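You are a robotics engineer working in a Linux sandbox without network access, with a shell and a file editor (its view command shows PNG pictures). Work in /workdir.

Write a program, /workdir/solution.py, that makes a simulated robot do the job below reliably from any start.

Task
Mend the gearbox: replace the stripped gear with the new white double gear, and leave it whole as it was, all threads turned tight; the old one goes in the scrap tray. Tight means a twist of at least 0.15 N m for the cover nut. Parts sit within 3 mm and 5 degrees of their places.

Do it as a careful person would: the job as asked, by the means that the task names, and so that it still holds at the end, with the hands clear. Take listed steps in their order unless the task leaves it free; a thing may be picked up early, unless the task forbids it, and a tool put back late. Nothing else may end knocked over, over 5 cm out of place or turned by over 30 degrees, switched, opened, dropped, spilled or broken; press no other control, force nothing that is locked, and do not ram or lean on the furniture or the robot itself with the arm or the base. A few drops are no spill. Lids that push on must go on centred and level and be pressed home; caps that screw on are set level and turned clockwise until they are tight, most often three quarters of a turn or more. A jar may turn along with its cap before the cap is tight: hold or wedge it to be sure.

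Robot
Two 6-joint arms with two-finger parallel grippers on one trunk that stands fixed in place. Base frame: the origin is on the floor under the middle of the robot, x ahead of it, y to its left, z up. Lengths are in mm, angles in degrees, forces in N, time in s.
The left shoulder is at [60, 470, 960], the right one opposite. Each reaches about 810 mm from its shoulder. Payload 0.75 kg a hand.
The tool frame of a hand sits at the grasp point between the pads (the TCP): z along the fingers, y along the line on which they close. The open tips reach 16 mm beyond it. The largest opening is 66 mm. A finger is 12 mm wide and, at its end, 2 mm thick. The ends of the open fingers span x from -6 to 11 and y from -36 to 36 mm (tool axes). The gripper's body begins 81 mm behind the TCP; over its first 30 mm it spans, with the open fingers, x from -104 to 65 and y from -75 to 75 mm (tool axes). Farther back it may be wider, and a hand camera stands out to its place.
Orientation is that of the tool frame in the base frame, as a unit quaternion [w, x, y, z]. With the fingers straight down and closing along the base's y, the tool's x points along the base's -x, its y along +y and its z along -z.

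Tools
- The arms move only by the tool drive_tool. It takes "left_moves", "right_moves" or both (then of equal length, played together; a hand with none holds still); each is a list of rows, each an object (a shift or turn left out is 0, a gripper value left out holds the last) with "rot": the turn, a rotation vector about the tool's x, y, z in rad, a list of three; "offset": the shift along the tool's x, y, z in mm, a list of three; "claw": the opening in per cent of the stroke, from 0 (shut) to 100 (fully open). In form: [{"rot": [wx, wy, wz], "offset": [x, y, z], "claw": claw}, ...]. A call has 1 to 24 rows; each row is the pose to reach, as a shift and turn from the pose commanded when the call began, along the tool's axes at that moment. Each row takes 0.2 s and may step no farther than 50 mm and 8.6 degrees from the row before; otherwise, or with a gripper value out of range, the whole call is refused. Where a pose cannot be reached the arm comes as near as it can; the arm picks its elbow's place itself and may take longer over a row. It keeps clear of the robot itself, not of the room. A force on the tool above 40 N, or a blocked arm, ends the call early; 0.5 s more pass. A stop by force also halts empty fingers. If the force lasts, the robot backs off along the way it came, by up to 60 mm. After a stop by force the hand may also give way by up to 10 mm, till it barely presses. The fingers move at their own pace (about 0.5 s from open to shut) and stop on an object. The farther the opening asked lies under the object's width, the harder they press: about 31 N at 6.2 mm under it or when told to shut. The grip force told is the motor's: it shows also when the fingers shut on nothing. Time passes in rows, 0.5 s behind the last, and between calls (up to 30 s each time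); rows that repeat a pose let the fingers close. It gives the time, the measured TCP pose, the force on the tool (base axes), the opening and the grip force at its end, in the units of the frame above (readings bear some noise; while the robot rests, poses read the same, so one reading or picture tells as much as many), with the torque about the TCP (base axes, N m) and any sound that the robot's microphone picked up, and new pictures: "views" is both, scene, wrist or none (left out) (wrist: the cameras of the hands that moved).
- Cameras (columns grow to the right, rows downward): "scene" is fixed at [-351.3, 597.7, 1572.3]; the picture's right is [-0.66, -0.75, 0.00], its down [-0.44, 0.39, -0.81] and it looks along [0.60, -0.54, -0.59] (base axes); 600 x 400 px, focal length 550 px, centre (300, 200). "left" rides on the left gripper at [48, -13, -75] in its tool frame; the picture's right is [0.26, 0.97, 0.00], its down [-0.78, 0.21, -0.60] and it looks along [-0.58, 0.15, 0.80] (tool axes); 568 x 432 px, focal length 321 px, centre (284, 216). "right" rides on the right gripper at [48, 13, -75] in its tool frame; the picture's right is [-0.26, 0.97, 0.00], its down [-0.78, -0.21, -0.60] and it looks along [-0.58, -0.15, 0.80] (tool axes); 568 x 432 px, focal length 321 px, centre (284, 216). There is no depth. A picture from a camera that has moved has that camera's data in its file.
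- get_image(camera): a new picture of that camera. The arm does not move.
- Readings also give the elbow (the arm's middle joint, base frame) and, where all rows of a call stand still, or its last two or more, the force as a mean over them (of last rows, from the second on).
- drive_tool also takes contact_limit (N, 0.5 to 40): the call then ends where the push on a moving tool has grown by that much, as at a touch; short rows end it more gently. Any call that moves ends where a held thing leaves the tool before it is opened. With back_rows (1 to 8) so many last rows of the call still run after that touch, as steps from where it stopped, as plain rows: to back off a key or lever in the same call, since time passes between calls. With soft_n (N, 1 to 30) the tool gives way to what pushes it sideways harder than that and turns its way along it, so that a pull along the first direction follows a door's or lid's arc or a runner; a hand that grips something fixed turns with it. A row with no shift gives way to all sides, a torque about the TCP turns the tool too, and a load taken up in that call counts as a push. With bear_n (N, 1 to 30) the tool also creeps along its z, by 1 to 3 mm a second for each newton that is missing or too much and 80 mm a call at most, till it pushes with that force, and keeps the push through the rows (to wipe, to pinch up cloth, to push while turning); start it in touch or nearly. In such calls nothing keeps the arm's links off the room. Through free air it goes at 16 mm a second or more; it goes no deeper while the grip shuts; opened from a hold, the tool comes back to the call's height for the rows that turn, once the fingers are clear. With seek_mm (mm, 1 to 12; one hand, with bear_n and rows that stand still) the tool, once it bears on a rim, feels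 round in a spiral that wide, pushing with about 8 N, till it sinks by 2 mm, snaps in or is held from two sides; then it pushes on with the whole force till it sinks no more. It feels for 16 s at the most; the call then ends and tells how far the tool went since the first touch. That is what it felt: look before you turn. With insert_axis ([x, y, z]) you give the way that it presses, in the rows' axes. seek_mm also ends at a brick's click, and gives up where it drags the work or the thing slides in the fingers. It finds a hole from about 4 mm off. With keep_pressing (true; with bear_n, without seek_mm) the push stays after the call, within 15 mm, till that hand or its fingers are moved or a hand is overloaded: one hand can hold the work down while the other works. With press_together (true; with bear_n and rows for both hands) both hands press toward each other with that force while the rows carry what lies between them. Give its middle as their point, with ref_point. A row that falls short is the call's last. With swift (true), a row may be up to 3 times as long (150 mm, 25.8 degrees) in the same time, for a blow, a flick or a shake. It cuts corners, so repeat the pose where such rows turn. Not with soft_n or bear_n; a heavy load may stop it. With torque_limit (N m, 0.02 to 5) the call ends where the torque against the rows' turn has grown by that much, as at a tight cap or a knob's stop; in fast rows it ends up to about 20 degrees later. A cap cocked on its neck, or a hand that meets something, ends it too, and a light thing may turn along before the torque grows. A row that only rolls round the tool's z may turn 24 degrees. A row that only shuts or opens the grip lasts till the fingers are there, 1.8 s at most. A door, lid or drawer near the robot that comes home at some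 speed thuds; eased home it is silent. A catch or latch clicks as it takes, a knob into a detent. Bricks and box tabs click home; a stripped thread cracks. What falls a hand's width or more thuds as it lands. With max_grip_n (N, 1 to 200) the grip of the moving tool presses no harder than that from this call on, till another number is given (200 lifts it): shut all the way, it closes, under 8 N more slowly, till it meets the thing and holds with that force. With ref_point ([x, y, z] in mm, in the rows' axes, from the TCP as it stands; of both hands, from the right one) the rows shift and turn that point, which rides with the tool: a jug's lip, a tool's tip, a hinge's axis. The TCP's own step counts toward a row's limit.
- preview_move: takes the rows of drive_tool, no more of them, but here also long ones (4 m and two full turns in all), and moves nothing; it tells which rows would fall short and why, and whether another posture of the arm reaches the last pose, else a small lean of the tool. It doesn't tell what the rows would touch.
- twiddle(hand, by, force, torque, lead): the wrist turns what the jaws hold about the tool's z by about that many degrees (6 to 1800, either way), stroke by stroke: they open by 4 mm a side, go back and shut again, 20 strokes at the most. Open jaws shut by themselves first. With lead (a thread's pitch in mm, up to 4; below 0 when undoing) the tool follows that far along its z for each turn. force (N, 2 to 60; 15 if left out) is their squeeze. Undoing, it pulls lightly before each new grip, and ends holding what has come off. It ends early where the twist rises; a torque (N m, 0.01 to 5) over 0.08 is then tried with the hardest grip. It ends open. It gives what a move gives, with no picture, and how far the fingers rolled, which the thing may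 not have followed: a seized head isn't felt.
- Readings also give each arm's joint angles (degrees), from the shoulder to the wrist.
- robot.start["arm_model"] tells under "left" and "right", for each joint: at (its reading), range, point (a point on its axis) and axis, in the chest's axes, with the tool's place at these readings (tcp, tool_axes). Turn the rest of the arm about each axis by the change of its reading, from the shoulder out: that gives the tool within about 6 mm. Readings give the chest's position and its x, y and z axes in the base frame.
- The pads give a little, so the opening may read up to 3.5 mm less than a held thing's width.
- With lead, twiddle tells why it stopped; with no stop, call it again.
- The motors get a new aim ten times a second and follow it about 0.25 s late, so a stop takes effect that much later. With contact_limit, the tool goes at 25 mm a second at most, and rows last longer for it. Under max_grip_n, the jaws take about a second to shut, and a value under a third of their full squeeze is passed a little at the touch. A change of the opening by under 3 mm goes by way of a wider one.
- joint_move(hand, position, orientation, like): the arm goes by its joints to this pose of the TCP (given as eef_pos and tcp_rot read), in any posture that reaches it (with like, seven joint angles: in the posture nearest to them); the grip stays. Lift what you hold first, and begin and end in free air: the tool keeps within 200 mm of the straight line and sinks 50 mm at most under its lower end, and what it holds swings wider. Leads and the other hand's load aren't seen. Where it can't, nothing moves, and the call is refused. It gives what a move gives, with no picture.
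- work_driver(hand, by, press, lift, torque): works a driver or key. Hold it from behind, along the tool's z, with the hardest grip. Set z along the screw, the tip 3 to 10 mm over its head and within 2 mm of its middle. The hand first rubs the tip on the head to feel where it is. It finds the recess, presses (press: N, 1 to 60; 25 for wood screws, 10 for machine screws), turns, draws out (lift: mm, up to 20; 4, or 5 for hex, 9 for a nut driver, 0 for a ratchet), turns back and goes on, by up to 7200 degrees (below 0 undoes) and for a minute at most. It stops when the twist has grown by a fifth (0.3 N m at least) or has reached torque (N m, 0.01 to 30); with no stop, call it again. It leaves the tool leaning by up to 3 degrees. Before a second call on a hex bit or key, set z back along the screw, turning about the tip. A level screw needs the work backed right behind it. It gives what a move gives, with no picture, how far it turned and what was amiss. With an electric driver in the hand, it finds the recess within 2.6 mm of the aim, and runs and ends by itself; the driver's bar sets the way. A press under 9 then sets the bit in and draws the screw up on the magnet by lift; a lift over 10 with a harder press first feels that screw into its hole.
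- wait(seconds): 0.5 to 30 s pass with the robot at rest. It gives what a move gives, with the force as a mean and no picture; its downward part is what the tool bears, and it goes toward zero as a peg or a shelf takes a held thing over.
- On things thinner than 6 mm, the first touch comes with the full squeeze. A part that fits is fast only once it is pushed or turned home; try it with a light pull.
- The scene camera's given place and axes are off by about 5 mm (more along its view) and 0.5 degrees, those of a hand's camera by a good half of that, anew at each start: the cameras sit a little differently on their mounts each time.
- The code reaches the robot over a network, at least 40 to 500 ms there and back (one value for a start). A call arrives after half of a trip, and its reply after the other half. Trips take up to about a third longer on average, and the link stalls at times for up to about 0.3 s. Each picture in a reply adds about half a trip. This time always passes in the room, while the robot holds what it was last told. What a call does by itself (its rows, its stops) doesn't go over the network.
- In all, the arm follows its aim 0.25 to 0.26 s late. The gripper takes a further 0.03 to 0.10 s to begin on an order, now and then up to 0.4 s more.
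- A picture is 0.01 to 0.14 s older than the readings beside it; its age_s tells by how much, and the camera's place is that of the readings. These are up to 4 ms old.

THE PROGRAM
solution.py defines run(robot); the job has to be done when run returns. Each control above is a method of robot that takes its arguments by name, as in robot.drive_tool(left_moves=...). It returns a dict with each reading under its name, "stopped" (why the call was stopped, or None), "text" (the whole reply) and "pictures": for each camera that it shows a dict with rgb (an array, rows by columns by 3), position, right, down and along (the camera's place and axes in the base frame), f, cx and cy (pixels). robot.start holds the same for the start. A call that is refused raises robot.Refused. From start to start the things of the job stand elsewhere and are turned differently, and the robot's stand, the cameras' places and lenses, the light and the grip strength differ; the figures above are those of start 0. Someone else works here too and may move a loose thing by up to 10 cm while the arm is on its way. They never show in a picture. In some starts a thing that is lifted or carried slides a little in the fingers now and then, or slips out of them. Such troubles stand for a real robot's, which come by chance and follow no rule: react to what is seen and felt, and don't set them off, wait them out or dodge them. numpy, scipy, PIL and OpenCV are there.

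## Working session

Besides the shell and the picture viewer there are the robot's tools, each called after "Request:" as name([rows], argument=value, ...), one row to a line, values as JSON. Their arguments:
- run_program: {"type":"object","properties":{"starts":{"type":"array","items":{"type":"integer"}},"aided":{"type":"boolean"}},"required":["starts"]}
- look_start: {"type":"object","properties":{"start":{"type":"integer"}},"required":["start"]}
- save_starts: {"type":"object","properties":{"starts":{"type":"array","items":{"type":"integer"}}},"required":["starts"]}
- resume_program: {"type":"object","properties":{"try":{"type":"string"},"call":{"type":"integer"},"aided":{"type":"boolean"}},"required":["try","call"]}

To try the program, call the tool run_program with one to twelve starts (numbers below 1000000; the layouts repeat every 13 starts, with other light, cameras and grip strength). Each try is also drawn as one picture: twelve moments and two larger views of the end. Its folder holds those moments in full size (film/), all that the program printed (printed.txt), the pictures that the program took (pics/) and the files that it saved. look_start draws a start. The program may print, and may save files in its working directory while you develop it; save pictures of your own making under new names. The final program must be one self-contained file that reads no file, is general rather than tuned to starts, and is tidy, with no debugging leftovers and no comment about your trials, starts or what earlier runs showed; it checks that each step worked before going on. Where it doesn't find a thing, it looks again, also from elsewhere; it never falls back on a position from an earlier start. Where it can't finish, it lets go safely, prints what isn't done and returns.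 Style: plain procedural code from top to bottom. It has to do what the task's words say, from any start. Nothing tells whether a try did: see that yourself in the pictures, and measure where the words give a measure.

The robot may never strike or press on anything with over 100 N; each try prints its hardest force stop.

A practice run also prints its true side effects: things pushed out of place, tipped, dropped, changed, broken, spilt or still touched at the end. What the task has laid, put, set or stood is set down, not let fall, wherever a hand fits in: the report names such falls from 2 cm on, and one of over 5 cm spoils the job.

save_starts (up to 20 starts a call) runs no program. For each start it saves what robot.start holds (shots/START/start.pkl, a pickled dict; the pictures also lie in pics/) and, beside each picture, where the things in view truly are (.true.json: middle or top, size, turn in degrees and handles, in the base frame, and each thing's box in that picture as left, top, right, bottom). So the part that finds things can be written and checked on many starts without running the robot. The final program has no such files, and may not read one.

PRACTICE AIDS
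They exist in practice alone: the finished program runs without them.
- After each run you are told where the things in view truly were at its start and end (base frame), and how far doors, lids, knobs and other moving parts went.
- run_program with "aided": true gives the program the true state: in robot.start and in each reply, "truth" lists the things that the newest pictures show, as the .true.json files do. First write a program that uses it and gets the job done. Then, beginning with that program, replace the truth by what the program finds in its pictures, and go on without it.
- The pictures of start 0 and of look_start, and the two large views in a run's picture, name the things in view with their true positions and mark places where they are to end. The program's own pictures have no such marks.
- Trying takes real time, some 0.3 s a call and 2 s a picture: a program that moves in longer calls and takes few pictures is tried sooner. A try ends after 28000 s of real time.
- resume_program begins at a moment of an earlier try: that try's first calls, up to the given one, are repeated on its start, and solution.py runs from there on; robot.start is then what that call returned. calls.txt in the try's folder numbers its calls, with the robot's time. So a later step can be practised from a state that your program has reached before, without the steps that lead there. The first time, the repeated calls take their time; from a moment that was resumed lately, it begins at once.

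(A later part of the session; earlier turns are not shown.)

```bash
cd /workdir; ls; ls dev; wc -l solution.py dev/core.py dev/models.py dev/find.py dev/motion.py dev/see.py dev/job.py
```

```text
__pycache__
cache
dev
pics
runs
shots
show_truth.py
solution.py
start0
an1.py
an2.py
an3.py
an4.py
an5.py
an6.py
an7.py
ba.py
cache_survey.py
core.py
crop.py
crp.py
draw.py
drift.py
ds.py
ev.py
ex1.py
ex10.py
ex11.py
ex12.py
ex13.py
ex14.py
ex2.py
ex3.py
ex4.py
ex5.py
ex6.py
ex7.py
ex8.py
ex9.py
find.py
job.py
job016.py
kin.py
lab.py
lib0.py
logs.py
maps.py
mk.sh
mock.py
models.py
mont.py
motion.py
motion0.py
moved.py
old013
parks.py
presses.py
resume.py
see.py
see016.py
solution017.py
st.sh
starts.py
sub.py
tight.py
tight2.py
tr.sh
trace.py
tt.py
v1.py
  1687 solution.py
   235 dev/core.py
    90 dev/models.py
   132 dev/find.py
   273 dev/motion.py
   248 dev/see.py
   629 dev/job.py
  3294 total
```

```bash
cd /workdir; cat dev/job.py
```

```text
# ---------------------------------------------------------------- taking and setting down

NUTS = ("left nut", "right nut")
THREAD = 6.0
STROKE = 330.0
ADVANCE = 0.91
TIGHT = 0.15
AJAR = 50


def seat(name, z=None):
    level = SEATS[name][1] + STATE["slack"].get(name, 0.0)
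    return STATE["where"]["gearbox"] @ shift(SEATS[name][0], 0, level if z is None else z)


def entry(name):
    return SHAFT_TOP if name.endswith("gear") else STUD_TOP


def hover(name):
    return seat(name, entry(name) + 4.5)


def height(hand):
    return held_pose(hand)[2, 3] - STATE["where"]["gearbox"][2, 3]


def holder(name):
    return next((hand for hand in HANDS if STATE[hand]["holds"] == name), None)


def opening(name):
    return 100 if name == "cover" else AJAR


def grip_pose(hand, name, P, tilt, flip=0, aside=0):
    """The hand's pose for a part at P: on the hub of a gear, else low on its sides.
    aside shifts the grip along the cover (mm), or turns it round any other part (degrees)."""
    tips = {"nut": 4.5, "cover": 2.5}.get(kind(name), HEIGHTS[kind(name)] - 10)
    z = tips + 5.5 * np.cos(np.radians(tilt)) + 6 * np.sin(np.radians(abs(tilt)))
    x, yaw = (aside, heading(P) + flip) if name == "cover" else (0, bearing(hand, P) + aside)
    return tool_pose(apply(P, [x, 0, z]), yaw, tilt, (3, 0, 10.5))


def choose_grip(name, *places, hands=HANDS):
    """The hand, and the least tilt, with which a part can be held at all of the places."""
    options = []
    for hand in hands:
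        for flip in (0, 180) if name == "cover" else (0,):
            for tilt in range(0, 49, 2):
                poses = [grip_pose(hand, name, P, tilt, flip) for P in places]
                swing = max(abs(wrap(facing(T) - bearing(hand, T))) for T in poses)
                longest = max(stretch(hand, T) for T in poses)
                if longest <= REACH and swing < 150:
                    options.append((10 * tilt + 0.1 * longest + 0.2 * swing, hand, tilt, flip))
                    break
    return min(options)[1:] if options else None


def come_down(hand, name, goal, tolerance, claw=None, back=(55, 22)):
    """Approaches goal(), which follows what is seen of the named thing, and settles there.
    An empty hand comes along its fingers, a full one from straight above."""
    def short(by):
        T = shift(z=by) @ goal() if STATE[hand]["holds"] else goal() @ shift(z=-by)
        return raised(hand, T, T[2, 3])

    make_room_for(hand)
    for _ in range(2):
        known = goal()
        travel(hand, short(back[0]), claw)
        expect(hand, name, FAR)
        if apart(known, goal()) < 10:
            break
    lower(hand, short(back[1]))
    expect(hand, name)
    lower(hand, goal())
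    relax(hand)
    for _ in range(3):
        expect(hand, name)
        known = tool(hand)
        if settle(hand, goal(), *tolerance) and np.linalg.norm(known[:3, 3] - tool(hand)[:3, 3]) < 8:
            return
    raise Failed(f"the {hand} hand does not settle at the {name}")


def shut_on(hand, name):
    why = set_claw(hand, 0)
    size = {"nut": 21, "cover": 43}.get(kind(name), 17)
    if why or abs(width(hand) - size) > 2.5 + 1.5 * (name == "cover"):
        set_claw(hand, opening(name))
        lift(hand, 30)
        raise Failed(f"the fingers missed the {name}")


def take_hold(hand, name, P):
    shut_on(hand, name)
    grip = inv(tool(hand)) @ P
    grip[1, 3] = 0.0
    if name != "cover":
        grip = grip @ spin(facing(tool(hand)) - heading(P))
    STATE[hand].update(holds=name, grip=grip)


def let_go(hand, name):
    STATE[hand]["holds"] = None
    relax(hand)
    set_claw(hand, opening(name))
    lift(hand, 35)


def placing(hand, P, swing=0.0):
    """The hand's pose that has the held part at P. With a round part it faces away from the shoulder, plus swing."""
    T = P @ inv(STATE[hand]["grip"])
    if STATE[hand]["holds"] == "cover":
        return T
    return about(P[:3, 3], spin(bearing(hand, P) + swing - facing(T))[:3, :3]) @ T


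def touch_down(hand, P):
    """Lowers the held part from above P until it meets something, and tells whether it then stands at P."""
    goal = shift(z=-5 - 8 / stiffness(hand)) @ placing(hand, P)
    for limit in (8, 12, 16, 20):
        stopped = follow(hand, [aim_for(hand, goal)], pace=5, contact_limit=limit)
        if not stopped or push(hand) > 5 or held_pose(hand)[2, 3] - P[2, 3] < 2.5:
            break
    return (stopped or push(hand) > 3) and -7 < held_pose(hand)[2, 3] - P[2, 3] < 9


def park(hand, next_hand=None):
    name = STATE[hand]["holds"]
    make_room_for(hand)
    P = parking_place(hand, next_hand or hand)
    travel(hand, shift(z=35) @ placing(hand, P))
    look(hand)
    if not touch_down(hand, P):
        STATE["blocked"].append((name, P))
        lift(hand, 30)
        raise Failed(f"the {name} does not come to stand on the table")
    STATE["where"][name] = upright(held_pose(hand), TABLE)
    let_go(hand, name)
    check(hand, name)


def finger_room(hand, name, T):
    """How far the open fingers of a hand at T stay from the things beside the named part."""
    room = clearance(np.ones((len(MAP_X), len(MAP_Y)), np.uint8), name)
    spans = 0.33 * opening(name) + np.array([4, 12])
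    return room_at(room, upright(T @ shift(z=12), 0), grid((0,), (*spans, *-spans))) * (stretch(hand, T) <= REACH)


def pick_up(name, hand, tilt, flip):
    def grip(aside):
        return grip_pose(hand, name, STATE["where"][name], tilt, flip, aside)

    margin = 3.0 * (name == "cover")
    choices = (0, -20, 20, -40, 40) if name == "cover" else (0, -30, 30, -60, 60, -90, 90)
    roomiest = max(choices, key=lambda aside: min(12, finger_room(hand, name, grip(aside))))
    come_down(hand, name, lambda: shift(z=margin) @ grip(roomiest),
              (2.0, 2.2), opening(name))
    if margin:
        sink(hand, margin + 3)
    take_hold(hand, name, STATE["where"][name])
    del STATE["where"][name]
    lift(hand, 30)
    look(hand)


def fetch(name, target):
    """Gets a part into a hand that can take it to target(), setting it down nearer on the way if need be."""
    for _ in range(4):
        hand = holder(name)
        if hand and stretch(hand, placing(hand, target())) < REACH + 8:
            return hand
        nearest = min(HANDS, key=lambda h: stretch(h, grip_pose(h, name, target(), 0)))
        if hand:
            park(hand, nearest)
        if kind(name) == "nut":
            bring_within_reach()
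        grip = choose_grip(name, STATE["where"][name], target())
        if not grip or grip[1] > (0 if kind(name) == "nut" else 48):
            grip = choose_grip(name, STATE["where"][name], hands=[nearest]) or choose_grip(name, STATE["where"][name])
        if not grip:
            break
        pick_up(name, *grip)
    raise Failed(f"the {name} lies out of reach")


def parking_place(hand, next_hand):
    """A clear place on the table for the held part, not far off and well within reach of the next hand.
    The nuts leave the widest spaces to the larger parts, and a gear, which can roll, keeps away from the edge."""
    name, here = STATE[hand]["holds"], tool(hand)
    top = table_top()
    room, from_edge = clearance(bare_wood() & top, name), inside(top)
    outline = np.vstack([footprint(name), grid((0,), (-45, 45) if name == "cover" else (-22, 22))])
    to_box, offset, places = inv(STATE["where"]["gearbox"]), heading(held_pose(hand)) - facing(here), []
    for x, y in grid(np.arange(290, 640, 10), np.arange(-560, 561, 10)):
        place = shift(x, y, TABLE)
        u, v, _ = apply(to_box, place[:3, 3])
        from_box = np.hypot(max(0, abs(u) - STUD_X), v)
        if from_box < 85 or room_at(room, place) < 18 or distance(hand, place) < 260:
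            continue
        merit = 0.4 * min(from_box, 120) - 0.12 * apart(place, here) - 0.25 * max(0, distance(next_hand, place) - 470)
        merit += 0.4 * min(room_at(from_edge, place), 130 if name.endswith("gear") else 45)
        for swing in range(-80, 81, 20) if name == "cover" else (0,):
            P = place @ spin(bearing(hand, place) + swing + offset)
            gap = room_at(room, P, outline)
            if gap >= 4:
                waste = 0.8 * gap * (kind(name) == "nut")
                places.append((merit + 20 * np.log(min(gap, 40)) - waste - 0.03 * abs(swing), P))
    for _, P in sorted(places, key=lambda item: -item[0]):
        if stretch(hand, placing(hand, P)) < REACH - 15:
            return P
    raise Failed(f"there is no room on the table for the {name}")


# ---------------------------------------------------------------- sliding the gearbox

def stud_stretch(hand, box, name):
    return stretch(hand, grip_pose(hand, name, box @ shift(SEATS[name][0], 0, STUD_TOP + 4.5), 0))


def studs_stretch(box):
    return max(min(stud_stretch(hand, box, name) for hand in HANDS) for name in NUTS)


def nearer_place():
    """The clear place closest to the gearbox's own at which an upright hand reaches each stud."""
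    room = clearance(table_top(), "gearbox")
    shifts = [(x, y, a) for x in range(-120, 21, 5) for y in range(-80, 81, 5) for a in range(-18, 19, 6)]
    for x, y, a in sorted(shifts, key=lambda s: np.hypot(s[0], s[1]) + 0.8 * abs(s[2])):
        P = shift(x, y) @ STATE["home"] @ spin(a)
        if room_at(room, P, footprint("gearbox")) > 12 and studs_stretch(P) < REACH - 10:
            return P
    raise Failed("there is no room to draw the gearbox nearer")


def slide_gearbox(destination):
    """Takes the gearbox by its cover and slides it over the table to destination()."""
    grip = choose_grip("cover", seat("cover"), destination() @ shift(z=SEATS["cover"][1]))
    if not grip:
        raise Failed("the gearbox is out of reach")
    hand, tilt, flip = grip
    come_down(hand, "gearbox", lambda: grip_pose(hand, "cover", seat("cover"), tilt, flip), (3, 2.2), 100)
    box, goal = STATE["where"]["gearbox"], destination()
    shut_on(hand, "cover")
    in_hand = inv(upright(tool(hand), 0)) @ box
    for share in (1, 0.7, 0.7):
        rest = share * unstep(inv(box) @ upright(goal, box[2, 3]))
        follow(hand, [box @ step(rest) @ inv(box) @ STATE[hand]["aim"]], pace=5, turn_pace=2)
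        box = STATE["where"]["gearbox"] = upright(tool(hand), 0) @ in_hand
        if apart(box, goal) < 6:
            break
    follow(hand, [aim_for(hand, shift(z=-2) @ tool(hand))])
    let_go(hand, "cover")
    check(hand, "gearbox")


def bring_within_reach():
    if studs_stretch(STATE["where"]["gearbox"]) > REACH:
        slide_gearbox(nearer_place)


def slide_back():
    for _ in range(3):
        off = inv(STATE["home"]) @ STATE["where"]["gearbox"]
        if apart(off, shift()) < 25 and abs(heading(off)) < 16:
            return
        slide_gearbox(lambda: STATE["home"])
    raise Failed("the gearbox does not stay in its place")


# ---------------------------------------------------------------- the cover nuts

def round_nut(hand, name, yaw, pad=0.2):
    """The pose that has the pads round a nut on its stud, and their tips clear of the cover."""
    T = tool_pose(seat(name, COVER_TOP + 6.5 + 0.6 * STATE["slack"][name])[:3, 3], yaw, 0, (pad, 0, 16))
    if stretch(hand, T) > REACH + 10:
        raise Failed(f"the {name} is too far away")
    return T


def go_to_nut(name):
    bring_within_reach()
    hand = min(HANDS, key=lambda h: stud_stretch(h, STATE["where"]["gearbox"], name))
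    way = bearing(hand, seat(name))
    yaw = way + wrap(heading(seat(name)) - way, 180)
    come_down(hand, "gearbox", lambda: round_nut(hand, name, yaw), (3, 2.2), AJAR)
    return hand


def new_grip(hand, name, at_roll, pad=0.2):
    """Opens, rolls back, centres the fingers on the nut as it is then seen and shuts them again."""
    send(hand, [(STILL, AJAR)] + rolling(at_roll - roll(hand), AJAR))
    view = look(hand)
    sight(hand, "gearbox", view=view)
    known = seat(name)
    T, share = best(fit_thing(view, name, known, (doubt, 0.8, 0.15, 0)) for doubt in (2.5, 6))
    if share > 0.55:
        STATE["where"]["gearbox"] = shift(*(T - known)[:2, 3]) @ STATE["where"]["gearbox"]
    elif STATE["slack"][name] > THREAD - 2:
        STATE["fitted"].remove(name)
        STATE[hand]["lost"] = (name, upright(known, TABLE))
    if share <= 0.55 or not settle(hand, round_nut(hand, name, facing(tool(hand)), pad), 1.1, 2.5):
        leave_nut(hand)
        raise Failed(f"the fingers are not round the {name}")
    shut_on(hand, name)


def leave_nut(hand):
    relax(hand)
    send(hand, [(STILL, AJAR)] + rolling(-roll(hand), AJAR))
    lift(hand, 35)
    check(hand, "gearbox")


def unscrew(hand, name):
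    """Turns a nut a little past the end of its thread and keeps hold of it."""
    for _ in range(int(np.ceil((THREAD + 0.3 - STATE["slack"][name]) / ADVANCE))):
        new_grip(hand, name, STROKE / 2)
        if not STATE["slack"][name]:
            press(hand, 10)
            send(hand, rolling(-40, pace=6))
            relax(hand)
        send(hand, rolling(-STROKE / 2 - roll(hand)))
        STATE["slack"][name] = min(THREAD, STATE["slack"][name] + ADVANCE)


def tighten(name):
    hand = go_to_nut(name)
    for _ in range(12):
        new_grip(hand, name, -STROKE / 2)
        why = send(hand, rolling(STROKE, pace=23.9 if STATE["slack"][name] > 2 else 13.8), torque_limit=0.1)
        STATE["slack"][name] = max(0.0, STATE["slack"][name] - ADVANCE * (roll(hand) / STROKE + 0.5))
        if why and pull_tight(hand, name):
            break
    else:
        leave_nut(hand)
        raise Failed(f"the {name} does not come tight")
    leave_nut(hand)
    if STATE["slack"][name] > 2.5:
        remove(name)
        raise Failed(f"the {name} jammed before it was down")
    STATE["slack"][name] = 0.0


def pull_tight(hand, name):
    """Turns a nut slowly till it takes the full twist, and then somewhat farther. Tells whether it came to that.
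    Up to the full twist the hand presses down, so that the gearbox stays put."""
    for _ in range(3):
        new_grip(hand, name, min(roll(hand), 80), 3.2)
        press(hand, 8)
        if not send(hand, rolling(60, pace=3), torque_limit=TIGHT):
            return False
        send(hand, rolling(18, pace=3))
        if twist(hand) > TIGHT + 0.06:
            break
    return True


# ---------------------------------------------------------------- taking off and putting on

def take_off(name, onward=None):
    """Lifts a part off the gearbox, in a grip that also suits the place where it goes next."""
    if kind(name) == "nut":
        hand = go_to_nut(name)
        unscrew(hand, name)
    else:
        grip = choose_grip(name, seat(name), *([] if onward is None else [onward])) or choose_grip(name, seat(name))
        if not grip:
            raise Failed(f"the {name} is out of reach")
        hand, tilt, flip = grip
        come_down(hand, "gearbox", lambda: grip_pose(hand, name, seat(name), tilt, flip), (1.8, 2.2), opening(name))
    take_hold(hand, name, seat(name))
    start = tool(hand)
    STATE["fitted"].remove(name)
    if kind(name) != "nut":
        STATE["slack"].pop(name, None)
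    lift(hand, entry(name) - height(hand) + 12)
    if kind(name) == "nut":
        send(hand, rolling(-roll(hand)))
        start = start @ spin(facing(start) - facing(tool(hand)))
    view = look(hand)
    box, share = fit_thing(view, "gearbox", STATE["where"]["gearbox"], LOOSE)
    if share > 0.55 and (inv(box) @ held_pose(hand))[2, 3] < entry(name):
        follow(hand, [aim_for(hand, start)], pace=5)
        STATE["fitted"].add(name)
        if kind(name) == "nut":
            STATE["slack"][name] = THREAD - 1.5 * ADVANCE
        let_go(hand, name)
        raise Failed(f"the {name} has not come free")
    check(hand, "gearbox", view)
    return hand


def twisted(hand, angle):
    """The aim, turned about the held part's own axis."""
    aim = STATE[hand]["aim"]
    return about(held_pose(hand)[:3, 3] - tool(hand)[:3, 3] + aim[:3, 3], spin(angle)[:3, :3]) @ aim


def press_on(hand, turns=(0,), rest=2, **options):
    """Bears down on the held part while turning it to each of the angles."""
    down = -STATE[hand]["aim"][2, :3]
    follow(hand, [twisted(hand, angle) for angle in turns], rest=rest, bear_n=5, insert_axis=down.tolist(), **options)


def centre_again(hand, name, point, angle=0):
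    """Takes the load off a part that sticks, brings that point of the tool over its pin and turns it on a little."""
    follow(hand, [eased(hand, 0.9 * play(hand))])
    nudge(hand, seat(name)[:3, 3] - apply(tool(hand), point), 0)
    follow(hand, [twisted(hand, angle)])
    poise(hand)


def work_home(hand, name):
    """Presses the held part down its pins, feeling for their tips and for the gaps between teeth."""
    home, before = SEATS[name][1], np.inf
    pinch = apply(STATE[hand]["grip"], [0, 0, HEIGHTS[name] - 5])
    poise(hand)
    press_on(hand, rest=int((entry(name) - home) / 3) + 5)
    for tries_left in range(11, -1, -1):
        sight(hand, "gearbox")
        level, miss = height(hand), apart(held_pose(hand), seat(name))
        if miss > 6 or level < home + 2.2 or not tries_left:
            return miss <= 6 and level < home + 2.2
        if level > entry(name) - 3:
            if miss > 1.5:
                centre_again(hand, name, STATE[hand]["grip"][:3, 3])
            press_on(hand, seek_mm=4)
        elif name == "cover":
            press_on(hand, (1.5, -1.5, 0), turn_pace=0.5)
        else:
            if level > before - 2 or slant(held_pose(hand)) > 3.5:
                centre_again(hand, name, pinch, 5)
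            press_on(hand, (10, -10, 0), turn_pace=3)
        before = level


def holds_fast(hand):
    """Pulls lightly on the held part and tells whether it stays where it is."""
    level = tool(hand)[2, 3]
    follow(hand, [eased(hand, 0.6 * play(hand))])
    for _ in range(12):
        if push(hand) < -8 or tool(hand)[2, 3] > level + 6:
            break
        follow(hand, [shift(z=2.5) @ STATE[hand]["aim"]])
    return tool(hand)[2, 3] < level + 6


def start_thread(hand, name):
    """Sets the held nut on its stud and turns it on a little. Tells whether the thread has caught."""
    poise(hand)
    press_on(hand, rest=6)
    sight(hand, "gearbox")
    miss = apart(held_pose(hand), seat(name))
    if miss > 2:
        centre_again(hand, name, STATE[hand]["grip"][:3, 3])
    if miss > 1.5 or height(hand) > STUD_TOP - 1:
        press_on(hand, seek_mm=4)
    press(hand, 4)
    if roll(hand) > 10:
        follow(hand, [twisted(hand, angle) for angle in np.linspace(0, roll(hand) - 10, 5)[1:]])
    follow(hand, [twisted(hand, -angle) for angle in range(15, 151, 15)], torque_limit=TIGHT)
    return holds_fast(hand)


def best_swing(hand, name):
    """The held part hides least of the gearbox where the camera looks across it."""
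    across = wrap(heading(seat(name)) + 90 - bearing(hand, seat(name)), 180)
    for swing in np.linspace(np.clip(across, -60, 60), 0, 7):
        if stretch(hand, placing(hand, hover(name), swing)) < REACH + 2:
            break
    return swing


def put_on(name):
    hand = fetch(name, lambda: hover(name))
    swing = best_swing(hand, name)
    come_down(hand, "gearbox", lambda: placing(hand, hover(name), swing), (0.8, 2.5, 0.4 if name == "cover" else 10),
              back=(42, 18))
    if not (start_thread if kind(name) == "nut" else work_home)(hand, name):
        lift(hand, entry(name) - height(hand) + 25)
        check(hand, "gearbox")
        park(hand)
        raise Failed(f"the {name} did not go on")
    if kind(name) == "nut":
        STATE["slack"][name] = THREAD - 0.3
    STATE["fitted"].add(name)
    let_go(hand, name)
    check(hand, "gearbox")


def remove(name):
    hand = take_off(name) if name in STATE["fitted"] else holder(name)
    if hand:
        park(hand)
    else:
        visit(min(HANDS, key=lambda h: distance(h, STATE["where"][name])), name)


def scrap(name):
    def floor():
        return upright(STATE["where"]["tray"], TABLE + 4)

    if name in STATE["fitted"]:
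        take_off(name, floor())
    hand = fetch(name, floor)
    visit(hand, "tray")
    hand = fetch(name, floor)
    travel(hand, shift(z=40) @ placing(hand, floor()))
    look(hand)
    if not touch_down(hand, floor()):
        lift(hand, 30)
        raise Failed(f"the {name} does not stand in the tray")
    STATE["where"][name] = upright(held_pose(hand), TABLE + 4)
    let_go(hand, name)
    visit(hand, "tray")
    check(hand, name)
    if apart(STATE["where"][name], floor()) > 32:
        raise Failed(f"the {name} is not in the tray")


def refit(name):
    if name in STATE["fitted"] and kind(name) != "nut" and name in STATE["slack"]:
        take_off(name)
    if name not in STATE["fitted"]:
        put_on(name)
    if kind(name) == "nut":
        tighten(name)


def find_on_gearbox(hand, name):
    """The pose of a part that has slipped down its pin or perches on top of it, or None."""
    view = view_from_above(hand, seat(name), 190)
    sight(hand, "gearbox", FAR, view)
    guesses = [seat(name, z) for z in np.arange(SEATS[name][1], entry(name) + 1, 4)]
    fits = [fit_thing(view, name, P, (1, 1.5, 1, 1)) for P in guesses]
    if best(fits)[1] < 0.7:
        angles = np.radians(np.arange(-45, 46, 15)) if name.endswith("gear") else (0,)
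        guesses = [guesses[-1] @ frame(R=turn([x, y, 0])) for x, y in grid(angles, angles) if np.hypot(x, y) < 0.9]
        fits += [fit_thing(view, name, P, (4, 4, 5, 3)) for P in guesses]
    T, share = best(fits)
    return T if share > 0.6 and (kind(name) == "nut" or has_its_colour(view, name, T)) else None


def grasp_askew(name):
    """Takes hold of a part that perches on the gearbox, with the pads as flat on its sides as the arms allow."""
    def pose(hand, *grip):
        return grip_pose(hand, name, STATE["where"][name], *grip)

    def misfit(option):
        T = pose(*option)
        x, y, _ = (inv(T) @ STATE["where"][name])[:3, 2]
        swing = abs(wrap(facing(T) - bearing(option[0], T)))
        return 3 * abs(y) + abs(x) + swing / 400 + 9 * (swing > 150 or stretch(option[0], T) > REACH)

    ways = [(0, 0), (180, 0)] if name == "cover" else [(0, aside) for aside in range(-150, 151, 10)]
    choice = min(((hand, tilt, *way) for hand in HANDS for tilt in range(-20, 41, 5) for way in ways), key=misfit)
    come_down(choice[0], name, lambda: pose(*choice), (2, 2.2), opening(name))
    take_hold(choice[0], name, STATE["where"].pop(name))
    return choice[0]


def recover(hand):
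    """Finds the part that has slipped out of the hand: on the table, back on its pin, or askew on top of that."""
    name, last = STATE[hand]["lost"]
    lift(hand, 30)
    P = find_on_gearbox(hand, name) if apart(last, seat(name)) < 30 else None
    STATE["where"][name] = last if P is None else P
    if P is None:
        search(hand, name)
    elif slant(P) < 6 and apart(P, seat(name)) < 4:
        above = STATE["where"].pop(name)[2, 3] - seat(name, SEATS[name][1])[2, 3]
        STATE["fitted"].add(name)
        if kind(name) != "nut" and above > 2.5:
            STATE["slack"][name] = above
    else:
        taker = grasp_askew(name)
        STATE[hand]["lost"] = None
        lift(taker, 35)
        look(taker)
    STATE[hand]["lost"] = None


def attempt(action, *arguments):
    """Does a step, beginning it anew from how things then are whenever something goes wrong."""
    for tries_left in range(4, -1, -1):
        try:
            for hand in HANDS:
                if STATE[hand]["lost"] and action != withdraw:
                    recover(hand)
            return action(*arguments)
        except Failed as trouble:
            if not tries_left:
                raise
            print("Once more:", trouble)


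def withdraw(hand):
    """Sets down what the hand holds and takes the hand out of the way."""
    if STATE[hand]["holds"]:
        park(hand)
    if width(hand) < 30:
        relax(hand)
        set_claw(hand, AJAR)
    retire(hand)


def run(robot):
    STATE.update(robot=robot, reply=robot.start, where={}, views=[], blocked=[],
                 slack=dict.fromkeys(NUTS, 0.0), fitted={*NUTS, "cover", "blue gear", "stripped gear"})
    set_up_arms(robot.start)
    steps = [(remove, name) for name in (*NUTS, "cover", "blue gear")] + [(scrap, "stripped gear")]
    steps += [(refit, name) for name in ("white gear", "blue gear", "cover", *NUTS[::-1])] + [(slide_back,)]
    try:
        survey()
        while steps:
            attempt(*steps[0])
            steps.pop(0)
    except Failed as trouble:
        print("Stopped:", trouble)
        print("Not done:", "; ".join(" ".join((action.__name__, *names)) for action, *names in steps))
    for hand in sorted(HANDS, key=lambda h: tool(h)[2, 3]):
        try:
            attempt(withdraw, hand)
        except Failed as trouble:
            print(f"The {hand} hand is not clear:", trouble)
```

```bash
cd /workdir; cat dev/core.py dev/motion.py
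```

```text
import cv2
import numpy as np
from scipy.ndimage import gaussian_filter, gaussian_filter1d, map_coordinates
from scipy.spatial.transform import Rotation

TABLE = 720.0
DOWN = np.diag([-1.0, 1.0, -1.0])
STATE = {}


# ---------------------------------------------------------------- geometry

def turn(vector):
    return Rotation.from_rotvec(vector).as_matrix()


def turn_vector(R):
    return Rotation.from_matrix(R).as_rotvec()


def frame(p=(0, 0, 0), R=np.eye(3)):
    T = np.eye(4)
    T[:3, :3], T[:3, 3] = R, p
    return T


def shift(x=0.0, y=0.0, z=0.0):
    return frame((x, y, z))


def spin(degrees):
    return frame(R=turn([0, 0, np.radians(degrees)]))


def inv(T):
    return np.linalg.inv(T)


def apply(T, points):
    return np.asarray(points, float) @ T[:3, :3].T + T[:3, 3]


def step(x):
    return frame(x[:3], turn(x[3:]))


def unstep(T):
    return np.r_[T[:3, 3], turn_vector(T[:3, :3])]


def heading(T):
    return np.degrees(np.arctan2(T[1, 0], T[0, 0]))


def wrap(degrees, period=360.0):
    return (degrees + period / 2) % period - period / 2


def apart(A, B):
    return np.hypot(*(A[:2, 3] - B[:2, 3]))


def about(point, R):
    return frame(point) @ frame(R=R) @ inv(frame(point))


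def upright(T, z):
    return shift(T[0, 3], T[1, 3], z) @ spin(heading(T))


def read_pose(reply, hand):
    w, x, y, z = reply[hand + "_tcp_rot"]
    return frame(reply[hand + "_eef_pos"], Rotation.from_quat([x, y, z, w]).as_matrix())


# ---------------------------------------------------------------- pictures

def make_view(picture):
    axes = np.array([picture["right"], picture["down"], picture["along"]]).T
    rgb = np.asarray(picture["rgb"], float)
    smooth = gaussian_filter(rgb, (0.6, 0.6, 0))
    return {"pose": frame(picture["position"], Rotation.from_matrix(axes).as_matrix()),
            "f": picture["f"], "centre": np.array([picture["cx"], picture["cy"]]) - 0.5, "rgb": smooth,
            "light": np.log(smooth.mean(2) + 25),
            "red": 2.5 * (smooth[..., 0] - smooth[..., 2]) / (smooth[..., 0] + smooth[..., 2] + 40),
            "free": np.ones(rgb.shape[:2], np.uint8), "haze": np.ones(rgb.shape[:2], np.float32)}


def project(view, points):
    c = apply(inv(view["pose"]), points)
    return c[..., :2] / np.maximum(c[..., 2:], 1.0) * view["f"] + view["centre"]


def sample(image, pixels, outside=0.0):
    return map_coordinates(image, [pixels[..., 1], pixels[..., 0]], order=1, cval=outside, output=float)


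def finger_points(width, side):
    shape = np.array([[9, 0, 16], [-1.4, 0, 16], [8.3, 2.2, 16], [-1.4, 2, 16], [17, 0, -40], [-18, 0, -40],
                      [20, 25, -40], [-18, 25, -40], [20, 0, -58], [-26, 0, -58], [22, 34, -58], [-26, 34, -58.0]])
    return (shape + [0, width / 2, 0]) * [1, side, 1]


def hull_of(view, points):
    return cv2.convexHull(np.clip(project(view, points), -3000, 3000).astype(np.int32))


def hide(view, points, margin=3):
    hull = hull_of(view, points)
    cv2.fillConvexPoly(view["free"], hull, 0)
    cv2.polylines(view["free"], [hull], True, 0, 2 * margin)


# ---------------------------------------------------------------- edge models
# An edge point is a row: place (3), direction (3; the body lies to its left seen from above), how much
# lighter and how much redder the outside is expected to be (0, 0: any contrast).

DARK, BRIGHT, GREY, RED, ANY = (1, 0), (-1, 0), (0, 1), (0, -1), (0, 0)


def edges(points, directions, look):
    points = np.asarray(points, float)
    return np.c_[points, np.broadcast_to(directions, points.shape), np.tile(look, (len(points), 1))]


def line(a, b, look, spacing=3.0):
    a, b = np.array(a, float), np.array(b, float)
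    length = np.linalg.norm(b - a)
    count = max(2, int(length / spacing))
    return edges(a + np.outer((np.arange(count) + 0.5) / count, b - a), (b - a) / length, look)


def circle(x, y, z, radius, look, count=24, first=0.0, span=2 * np.pi):
    a = first + span * (np.arange(count) + 0.5) / count
    out = np.c_[np.cos(a), np.sin(a), 0 * a]
    return edges(out * radius + [x, y, z], np.cross([0, 0, 1], out), look)


def rectangle(half_x, half_y, z, corner, look):
    x, y = half_x - corner, half_y - corner
    return np.vstack([line((half_x, -y, z), (half_x, y, z), look), line((x, half_y, z), (-x, half_y, z), look),
                      line((-half_x, y, z), (-half_x, -y, z), look), line((-x, -half_y, z), (x, -half_y, z), look)])


def cylinder(eye, x, y, radius, bottom, top, outline, rim, count=12):
    """The outline of an upright cylinder as seen from the eye, and the near rim of its top."""
    toward = np.arctan2(eye[1] - y, eye[0] - x)
    half = np.arccos(min(1.0, radius / np.hypot(eye[0] - x, eye[1] - y)))
    parts = [circle(x, y, top, radius, outline, count, toward + half, 2 * np.pi - 2 * half)]
    if half > 0.5:
        parts += [circle(x, y, top, radius, rim, count, toward - half, 2 * half),
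                  circle(x, y, bottom, radius, outline, count, toward - half, 2 * half)]
        for side, (a, b) in ((1, (bottom, top)), (-1, (top, bottom))):
            u, v = x + radius * np.cos(toward + side * half), y + radius * np.sin(toward + side * half)
            parts.append(line((u, v, a), (u, v, b), outline))
    return np.vstack(parts)


def unhidden(model, eye, solids):
    """Drops the edge points that lie behind one of the upright cylinders (x, y, radius, bottom, top)."""
    P = model[:, :3]
    keep = np.ones(len(P), bool)
    for x, y, radius, bottom, top in solids:
        for z in np.linspace(bottom, top, int((top - bottom) / 2) + 2):
            hit = P[:, :2] + (eye[:2] - P[:, :2]) * ((z - P[:, 2]) / (eye[2] - P[:, 2]))[:, None]
            keep &= (P[:, 2] > z - 0.5) | (np.hypot(hit[:, 0] - x, hit[:, 1] - y) > radius)
    return model[keep]


def edge_profiles(view, T, model, reach):
    """Edge strength across each visible edge point, and how the point moves across with the body's pose."""
    P = model[:, :3]
    at = project(view, apply(T, P))
    along = project(view, apply(T, P + 0.5 * model[:, 3:6])) - at
    length = np.linalg.norm(along, axis=1)
    seen = (sample(view["free"], at) > 0.9) & (length > 0.3 * np.median(length))
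    model, P, at, along = model[seen], P[seen], at[seen], along[seen] / length[seen, None]
    across = np.c_[-along[:, 1], along[:, 0]]
    offsets = np.arange(-reach, reach + 0.01, 0.5)
    spots = at[:, None] + np.arange(-reach - 1, reach + 1.01, 0.5)[:, None] * across[:, None]
    rise = []
    for name in ("light", "red"):
        value = sum(sample(view[name], spots + k * along[:, None]) for k in (-1, 0, 1)) / 3
        rise.append(value[:, 4:] - value[:, :-4])
    free = sample(view["free"], spots) > 0.9
    look = model[:, 6:8]
    strength = np.where(look.any(1)[:, None], look[:, :1] * rise[0] + look[:, 1:] * rise[1], np.hypot(*rise))
    strength = np.maximum(strength, 0) * (free[:, 4:] & free[:, :-4]) * sample(view["haze"], spots[:, 2:-2])
    size = [0.1] * 3 + [0.001] * 3
    slopes = [((project(view, apply(T @ step(np.eye(6)[k] * size[k]), P)) - at) * across).sum(1) / size[k]
              for k in range(6)]
    return offsets, strength, np.array(slopes).T, model


def fit(view, T, build, spread):
    """Fits an edge model to a picture. build(eye) gives the model; spread is the doubt about T in the body's axes
    (mm and degrees). Returns the pose, the share of the visible points that lie on an edge, and their number.
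    The share is marked down unless the edges hold the body both lengthwise and crosswise."""
    sigma = np.r_[spread[:3], np.radians(spread[3:])]
    guess = T
    scale = view["f"] / np.linalg.norm(T[:3, 3] - view["pose"][:3, 3])
    reach = int(np.clip(2.5 * scale * max(spread[:2]) + 4, 6, 45))
    offsets, strength, slopes, model = edge_profiles(view, T, build(apply(inv(T), view["pose"][:3, 3])), reach)
    if len(slopes) < 12:
        return T, 0.0, 0
    gain = gaussian_filter1d(strength / (strength + 0.08), 1.5, axis=1)
    gain -= gain.mean(1, keepdims=True)
    random = np.random.default_rng(0)
    tries = random.normal(size=(3000, 6)) * sigma
    for _ in range(7):
        index = np.clip(np.rint(2 * (tries @ slopes.T + reach)).astype(int), 0, len(offsets) - 1)
        score = gain[np.arange(len(slopes)), index].sum(1) - 0.5 * ((tries / sigma) ** 2).sum(1)
        kept = tries[np.argsort(-score)[:40]]
        mixed = kept[random.integers(40, size=(3, 1000))]
        tries = np.vstack([kept, mixed[0] + 0.5 * (mixed[1] - mixed[2])])
    T = T @ step(kept[0])
    for tolerance in (2.5, 1.8, 1.2, 1.0):
        offsets, strength, slopes, model = edge_profiles(view, T, build(apply(inv(T), view["pose"][:3, 3])), 5)
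        if len(slopes) < 12:
            return guess, 0.0, 0
        inner = strength[:, 1:-1]
        peaks = (inner >= strength[:, :-2]) & (inner > strength[:, 2:])
        bend = np.minimum(strength[:, :-2] - 2 * inner + strength[:, 2:], -1e-9)
        places = offsets[1:-1] + 0.25 * np.clip((strength[:, :-2] - strength[:, 2:]) / bend, -2, 2)
        worth = peaks * inner ** 2 / (inner ** 2 + 0.05 ** 2)
        x, before = np.zeros(6), unstep(inv(guess) @ T)
        for _ in range(5):
            weight = worth * np.exp(-0.5 * ((places - (slopes @ x)[:, None]) / tolerance) ** 2)
            pick = np.arange(len(slopes)), weight.argmax(1)
            weighted = slopes.T * weight[pick] / 0.8 ** 2
            x = np.linalg.solve(weighted @ slopes + np.diag(sigma ** -2.0), weighted @ places[pick] - before / sigma ** 2)
        T = T @ step(x)
    STATE["last_fit"] = (model, weight[pick], slopes)
    telling = slopes[:, :2] ** 2
    return T, min(weight[pick].mean(), *(1.4 * weight[pick] @ telling / telling.sum(0))), len(slopes)


# ---------------------------------------------------------------- moving the arms
# Poses are given in a level world frame. Each arm keeps how its true pose differs from the one it reads (offset,
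# lean), the pose it was last told in its own terms (aim), and how far that lies from it on the way down (lag).

HANDS = ("left", "right")
REACH = 586.0
HIGH = 915.0
WRIST = (0.0, 0.0, -200.0)
STILL = np.zeros(6)


class Failed(Exception):
    pass


def set_up_arms(start):
    chest = frame(start["chest position"], np.array(start["chest axes"]).T)
    for hand in HANDS:
        read = read_pose(start, hand)
        view = make_view(start["pictures"][hand])
        fingers = fit(view, read, lambda eye: finger_edges(start[hand + "_width"]), (3, 3, 3, 0.1, 0.1, 0.1))[0]
        STATE[hand] = {"aim": read, "lag": STILL, "offset": np.zeros(3), "lean": np.zeros(3),
                       "holds": None, "lost": None,
                       "told mount": inv(read) @ view["pose"], "mount": inv(fingers) @ view["pose"],
                       "shoulder": apply(chest, start["arm_model"][hand]["point"][1])}


def side(hand):
    return 1 if hand == "left" else -1


def bearing(hand, P):
    out = P[:2, 3] - STATE[hand]["shoulder"][:2]
    return np.degrees(np.arctan2(out[1], out[0]))


def distance(hand, P):
    return apart(P, frame(STATE[hand]["shoulder"]))


def corrected(hand, T, way=1):
    """Takes a pose from the arm's own terms into the world's, or with way = -1 back."""
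    lean = apply(spin(bearing(hand, T)), STATE[hand]["lean"])
    return frame(T[:3, 3] + way * STATE[hand]["offset"], turn(way * lean) @ T[:3, :3])


def tool(hand):
    return corrected(hand, read_pose(STATE["reply"], hand))


def held_pose(hand):
    return tool(hand) @ STATE[hand]["grip"]


def width(hand):
    return STATE["reply"][hand + "_width"]


def push(hand):
    return STATE["reply"][hand + "_wrist_force"][2]


def twist(hand):
    return STATE["reply"][hand + "_torque"][2]


def roll(hand):
    return -side(hand) * STATE["reply"][hand + "_joint angles"][6]


def facing(T):
    """The direction in which a hand's camera looks, seen from above."""
    return np.degrees(np.arctan2(-T[0, 1], T[1, 1]))


def slant(T):
    return np.degrees(np.arccos(min(1.0, abs(T[2, 2]))))


def tool_pose(point, yaw, tilt=0.0, pad=(0, 0, 0)):
    """The pose that has the tool's point pad at the point, facing yaw, with the fingers leaning that way by tilt."""
    return frame(point) @ spin(yaw) @ frame(R=turn([0, -np.radians(tilt), 0]) @ DOWN) @ inv(frame(pad))


def stretch(hand, T):
    return np.linalg.norm(apply(corrected(hand, T, -1), WRIST) - STATE[hand]["shoulder"])


def raised(hand, T, z):
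    """The pose at that height, drawn toward the shoulder as far as the arm's length demands."""
    T = shift(z=z - T[2, 3]) @ T
    back = frame(apply(spin(bearing(hand, T)), [-2, 0, 0]))
    while stretch(hand, T) > REACH + 8:
        T = back @ T
    return T


def send(hand, rows, **options):
    """Plays rows of (step, claw) and tells why they ended early, if they did."""
    arm = STATE[hand]
    moves = [{"offset": x[:3].tolist(), "rot": x[3:].tolist(), **({} if claw is None else {"claw": claw})}
             for x, claw in rows]
    try:
        reply = STATE["reply"] = STATE["robot"].drive_tool(**{hand + "_moves": moves}, **options)
    except STATE["robot"].Refused as refusal:
        raise Failed(f"a move was refused: {refusal}")
    why = reply["stopped"] or ("out of reach" if "out of reach" in reply["text"] else None)
    read = read_pose(reply, hand)
    if why or "now the measured one" in reply["text"]:
        arm["aim"] = read
    else:
        arm["aim"] = arm["aim"] @ step(rows[-1][0])
        if "bear_n" in options:
            arm["aim"][2, 3] = read[2, 3] + arm["lag"][2] - options["bear_n"] / stiffness(hand)
    name = arm["holds"]
    if name and width(hand) < 12:
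        arm.update(holds=None, lost=(name, upright(held_pose(hand), TABLE)))
        raise Failed(f"the {name} slipped out of the hand")
    return why


def follow(hand, aims, claw=None, pace=35.0, turn_pace=8.0, rest=0, **options):
    path, a = [], STATE[hand]["aim"]
    for b in aims:
        x = unstep(inv(a) @ b)
        count = int(np.ceil(max(1, np.linalg.norm(x[:3]) / pace, np.degrees(np.linalg.norm(x[3:])) / turn_pace)))
        path += [a @ step(x * (k + 1) / count) for k in range(count)]
        a = b
    path += [a] * rest
    for k in range(0, len(path), 24):
        why = send(hand, [(unstep(inv(STATE[hand]["aim"]) @ T), claw) for T in path[k:k + 24]], **options)
        if why:
            return why
    return None


def aim_for(hand, goal):
    T, lag = corrected(hand, goal, -1), STATE[hand]["lag"]
    return frame(T[:3, 3] + lag[:3], turn(lag[3:]) @ T[:3, :3])


def descend(hand, *goals, **options):
    """Goes through the goals, the last leg leading down, and notes by how much the arm trails."""
    why = follow(hand, [aim_for(hand, goal) for goal in goals], **options)
    if why:
        raise Failed(f"the {hand} arm could not go on: {why}")
    arm, read, too_low = STATE[hand], read_pose(STATE["reply"], hand), goals[-1][2, 3] - tool(hand)[2, 3]
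    if push(hand) < 6:
        arm["lag"] = np.r_[arm["aim"][:3, 3] - read[:3, 3], turn_vector(arm["aim"][:3, :3] @ read[:3, :3].T)]
    elif too_low > 0:
        arm["lag"] = arm["lag"] + [0, 0, too_low + (push(hand) - 3) / stiffness(hand), 0, 0, 0]


def play(hand):
    """How far the aim must rise, after a way down, before the shoulder's friction lets the hand follow."""
    return 0.05 * distance(hand, tool(hand))


def stiffness(hand):
    return 1.3 * (560 / distance(hand, tool(hand))) ** 2


def trail(hand):
    return STATE[hand]["aim"][2, 3] - read_pose(STATE["reply"], hand)[2, 3]


def eased(hand, above):
    """The aim, turned about the shoulder till it is that far above where the hand would begin to sink.
    The shoulder is the softest joint, so this changes the hand's push and leaves the other joints as they are."""
    arm = STATE[hand]
    depth = trail(hand) - arm["lag"][2] - above
    axis = apply(spin(bearing(hand, arm["aim"])), [0, 1, 0])
    return about(arm["shoulder"], turn(axis * depth / distance(hand, arm["aim"]))) @ arm["aim"]


def relax(hand):
    follow(hand, [eased(hand, 0.45 * play(hand))])


def poise(hand):
    """Takes up the shoulder's play gently, so that the hand is on the point of sinking."""
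    follow(hand, [eased(hand, 0)], pace=3)


def press(hand, force):
    follow(hand, [eased(hand, -force / stiffness(hand))], pace=8)


def sink(hand, depth):
    """Lets the hand down a little, or till it touches, and takes the strain off the arm."""
    level = tool(hand)[2, 3] - depth
    for _ in range(3):
        follow(hand, [eased(hand, 0.8 * (level - tool(hand)[2, 3]))], pace=8)
        if push(hand) > 6:
            break
        STATE[hand]["lag"] = np.r_[STATE[hand]["lag"][:2], trail(hand), STATE[hand]["lag"][3:]]
        if tool(hand)[2, 3] < level + max(1.2, 0.3 * depth):
            break
    relax(hand)


def lift(hand, height):
    here, taut = tool(hand), eased(hand, play(hand))
    follow(hand, [taut, frame(raised(hand, here, here[2, 3] + height)[:3, 3] - here[:3, 3]) @ taut], pace=10)


def nudge(hand, miss, swing):
    """Shifts the fingertips a little by the wrist, which follows small commands far better than the arm does."""
    aim = STATE[hand]["aim"]
    bend = turn(np.cross(aim[:3, 2], [miss[0], miss[1], 0]) / -WRIST[2])
    follow(hand, [about(apply(aim, WRIST), bend) @ aim @ spin(-swing)])


def lower(hand, goal):
    """Comes down to a goal nearby, from farther up if need be, so that the joints' friction acts the same way."""
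    room = tool(hand)[2, 3] - goal[2, 3]
    if room < 10:
        lift(hand, 22 - room)
    descend(hand, goal, pace=15)


def settle(hand, goal, across, up, round_by=10.0):
    """Brings the hand to rest within so many millimetres and degrees of the goal, and tells whether that worked."""
    for leeway in (1, 1, 1, 1, 1.3, 1.3, 1.6, 1.6, 2, 2):
        here = tool(hand)
        miss, swing = goal[:3, 3] - here[:3, 3], wrap(facing(goal) - facing(here))
        askew = np.degrees(np.linalg.norm(np.cross(goal[:3, 2], here[:3, 2])))
        if miss[2] < -6 and push(hand) > 12:
            lift(hand, 30)
            raise Failed(f"something is in the way of the {hand} hand")
        if not -9 < miss[2] < up * leeway or np.hypot(*miss[:2]) > 6 * leeway or askew > 2 * leeway or push(hand) > 8:
            lower(hand, goal)
            relax(hand)
        elif miss[2] < -up * leeway:
            sink(hand, -miss[2])
        elif np.hypot(*miss[:2]) > across * leeway or abs(swing) > round_by * leeway:
            nudge(hand, miss, swing if abs(swing) > round_by else 0)
        else:
            return True
    return False


def travel(hand, goal, claw=None):
    """Goes up, across and down to a goal in free air."""
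    here = tool(hand)
    swing = wrap(facing(goal) - bearing(hand, goal)) + roll(hand) + bearing(hand, goal) - bearing(hand, here)
    z = max(goal[2, 3] + 45, HIGH * (apart(here, goal) > 15 or abs(swing) > 140))
    way = [raised(hand, here, max(z, here[2, 3])), raised(hand, goal, z)]
    if abs(swing) > 140:
        middle = frame((way[0][:3, 3] + way[1][:3, 3]) / 2, (spin(swing / 2) @ way[0])[:3, :3])
        way.insert(1, raised(hand, middle, z))
    descend(hand, *way, raised(hand, goal, goal[2, 3]), claw=claw)


def set_claw(hand, claw):
    return send(hand, [(STILL, claw)])


def rolling(angle, claw=None, pace=23.9):
    count = max(1, int(np.ceil(abs(angle) / pace)))
    return [(np.r_[0, 0, 0, 0, 0, np.radians(angle) * (k + 1) / count], claw) for k in range(count)]


def retire(hand):
    rest = tool_pose(STATE[hand]["shoulder"] * [1, 0.85, 1] + [210, 0, 40], 0)
    if np.linalg.norm(tool(hand)[:3, 3] - rest[:3, 3]) > 50:
        travel(hand, rest)


def make_room_for(hand):
    retire("left" if hand == "right" else "right")
```

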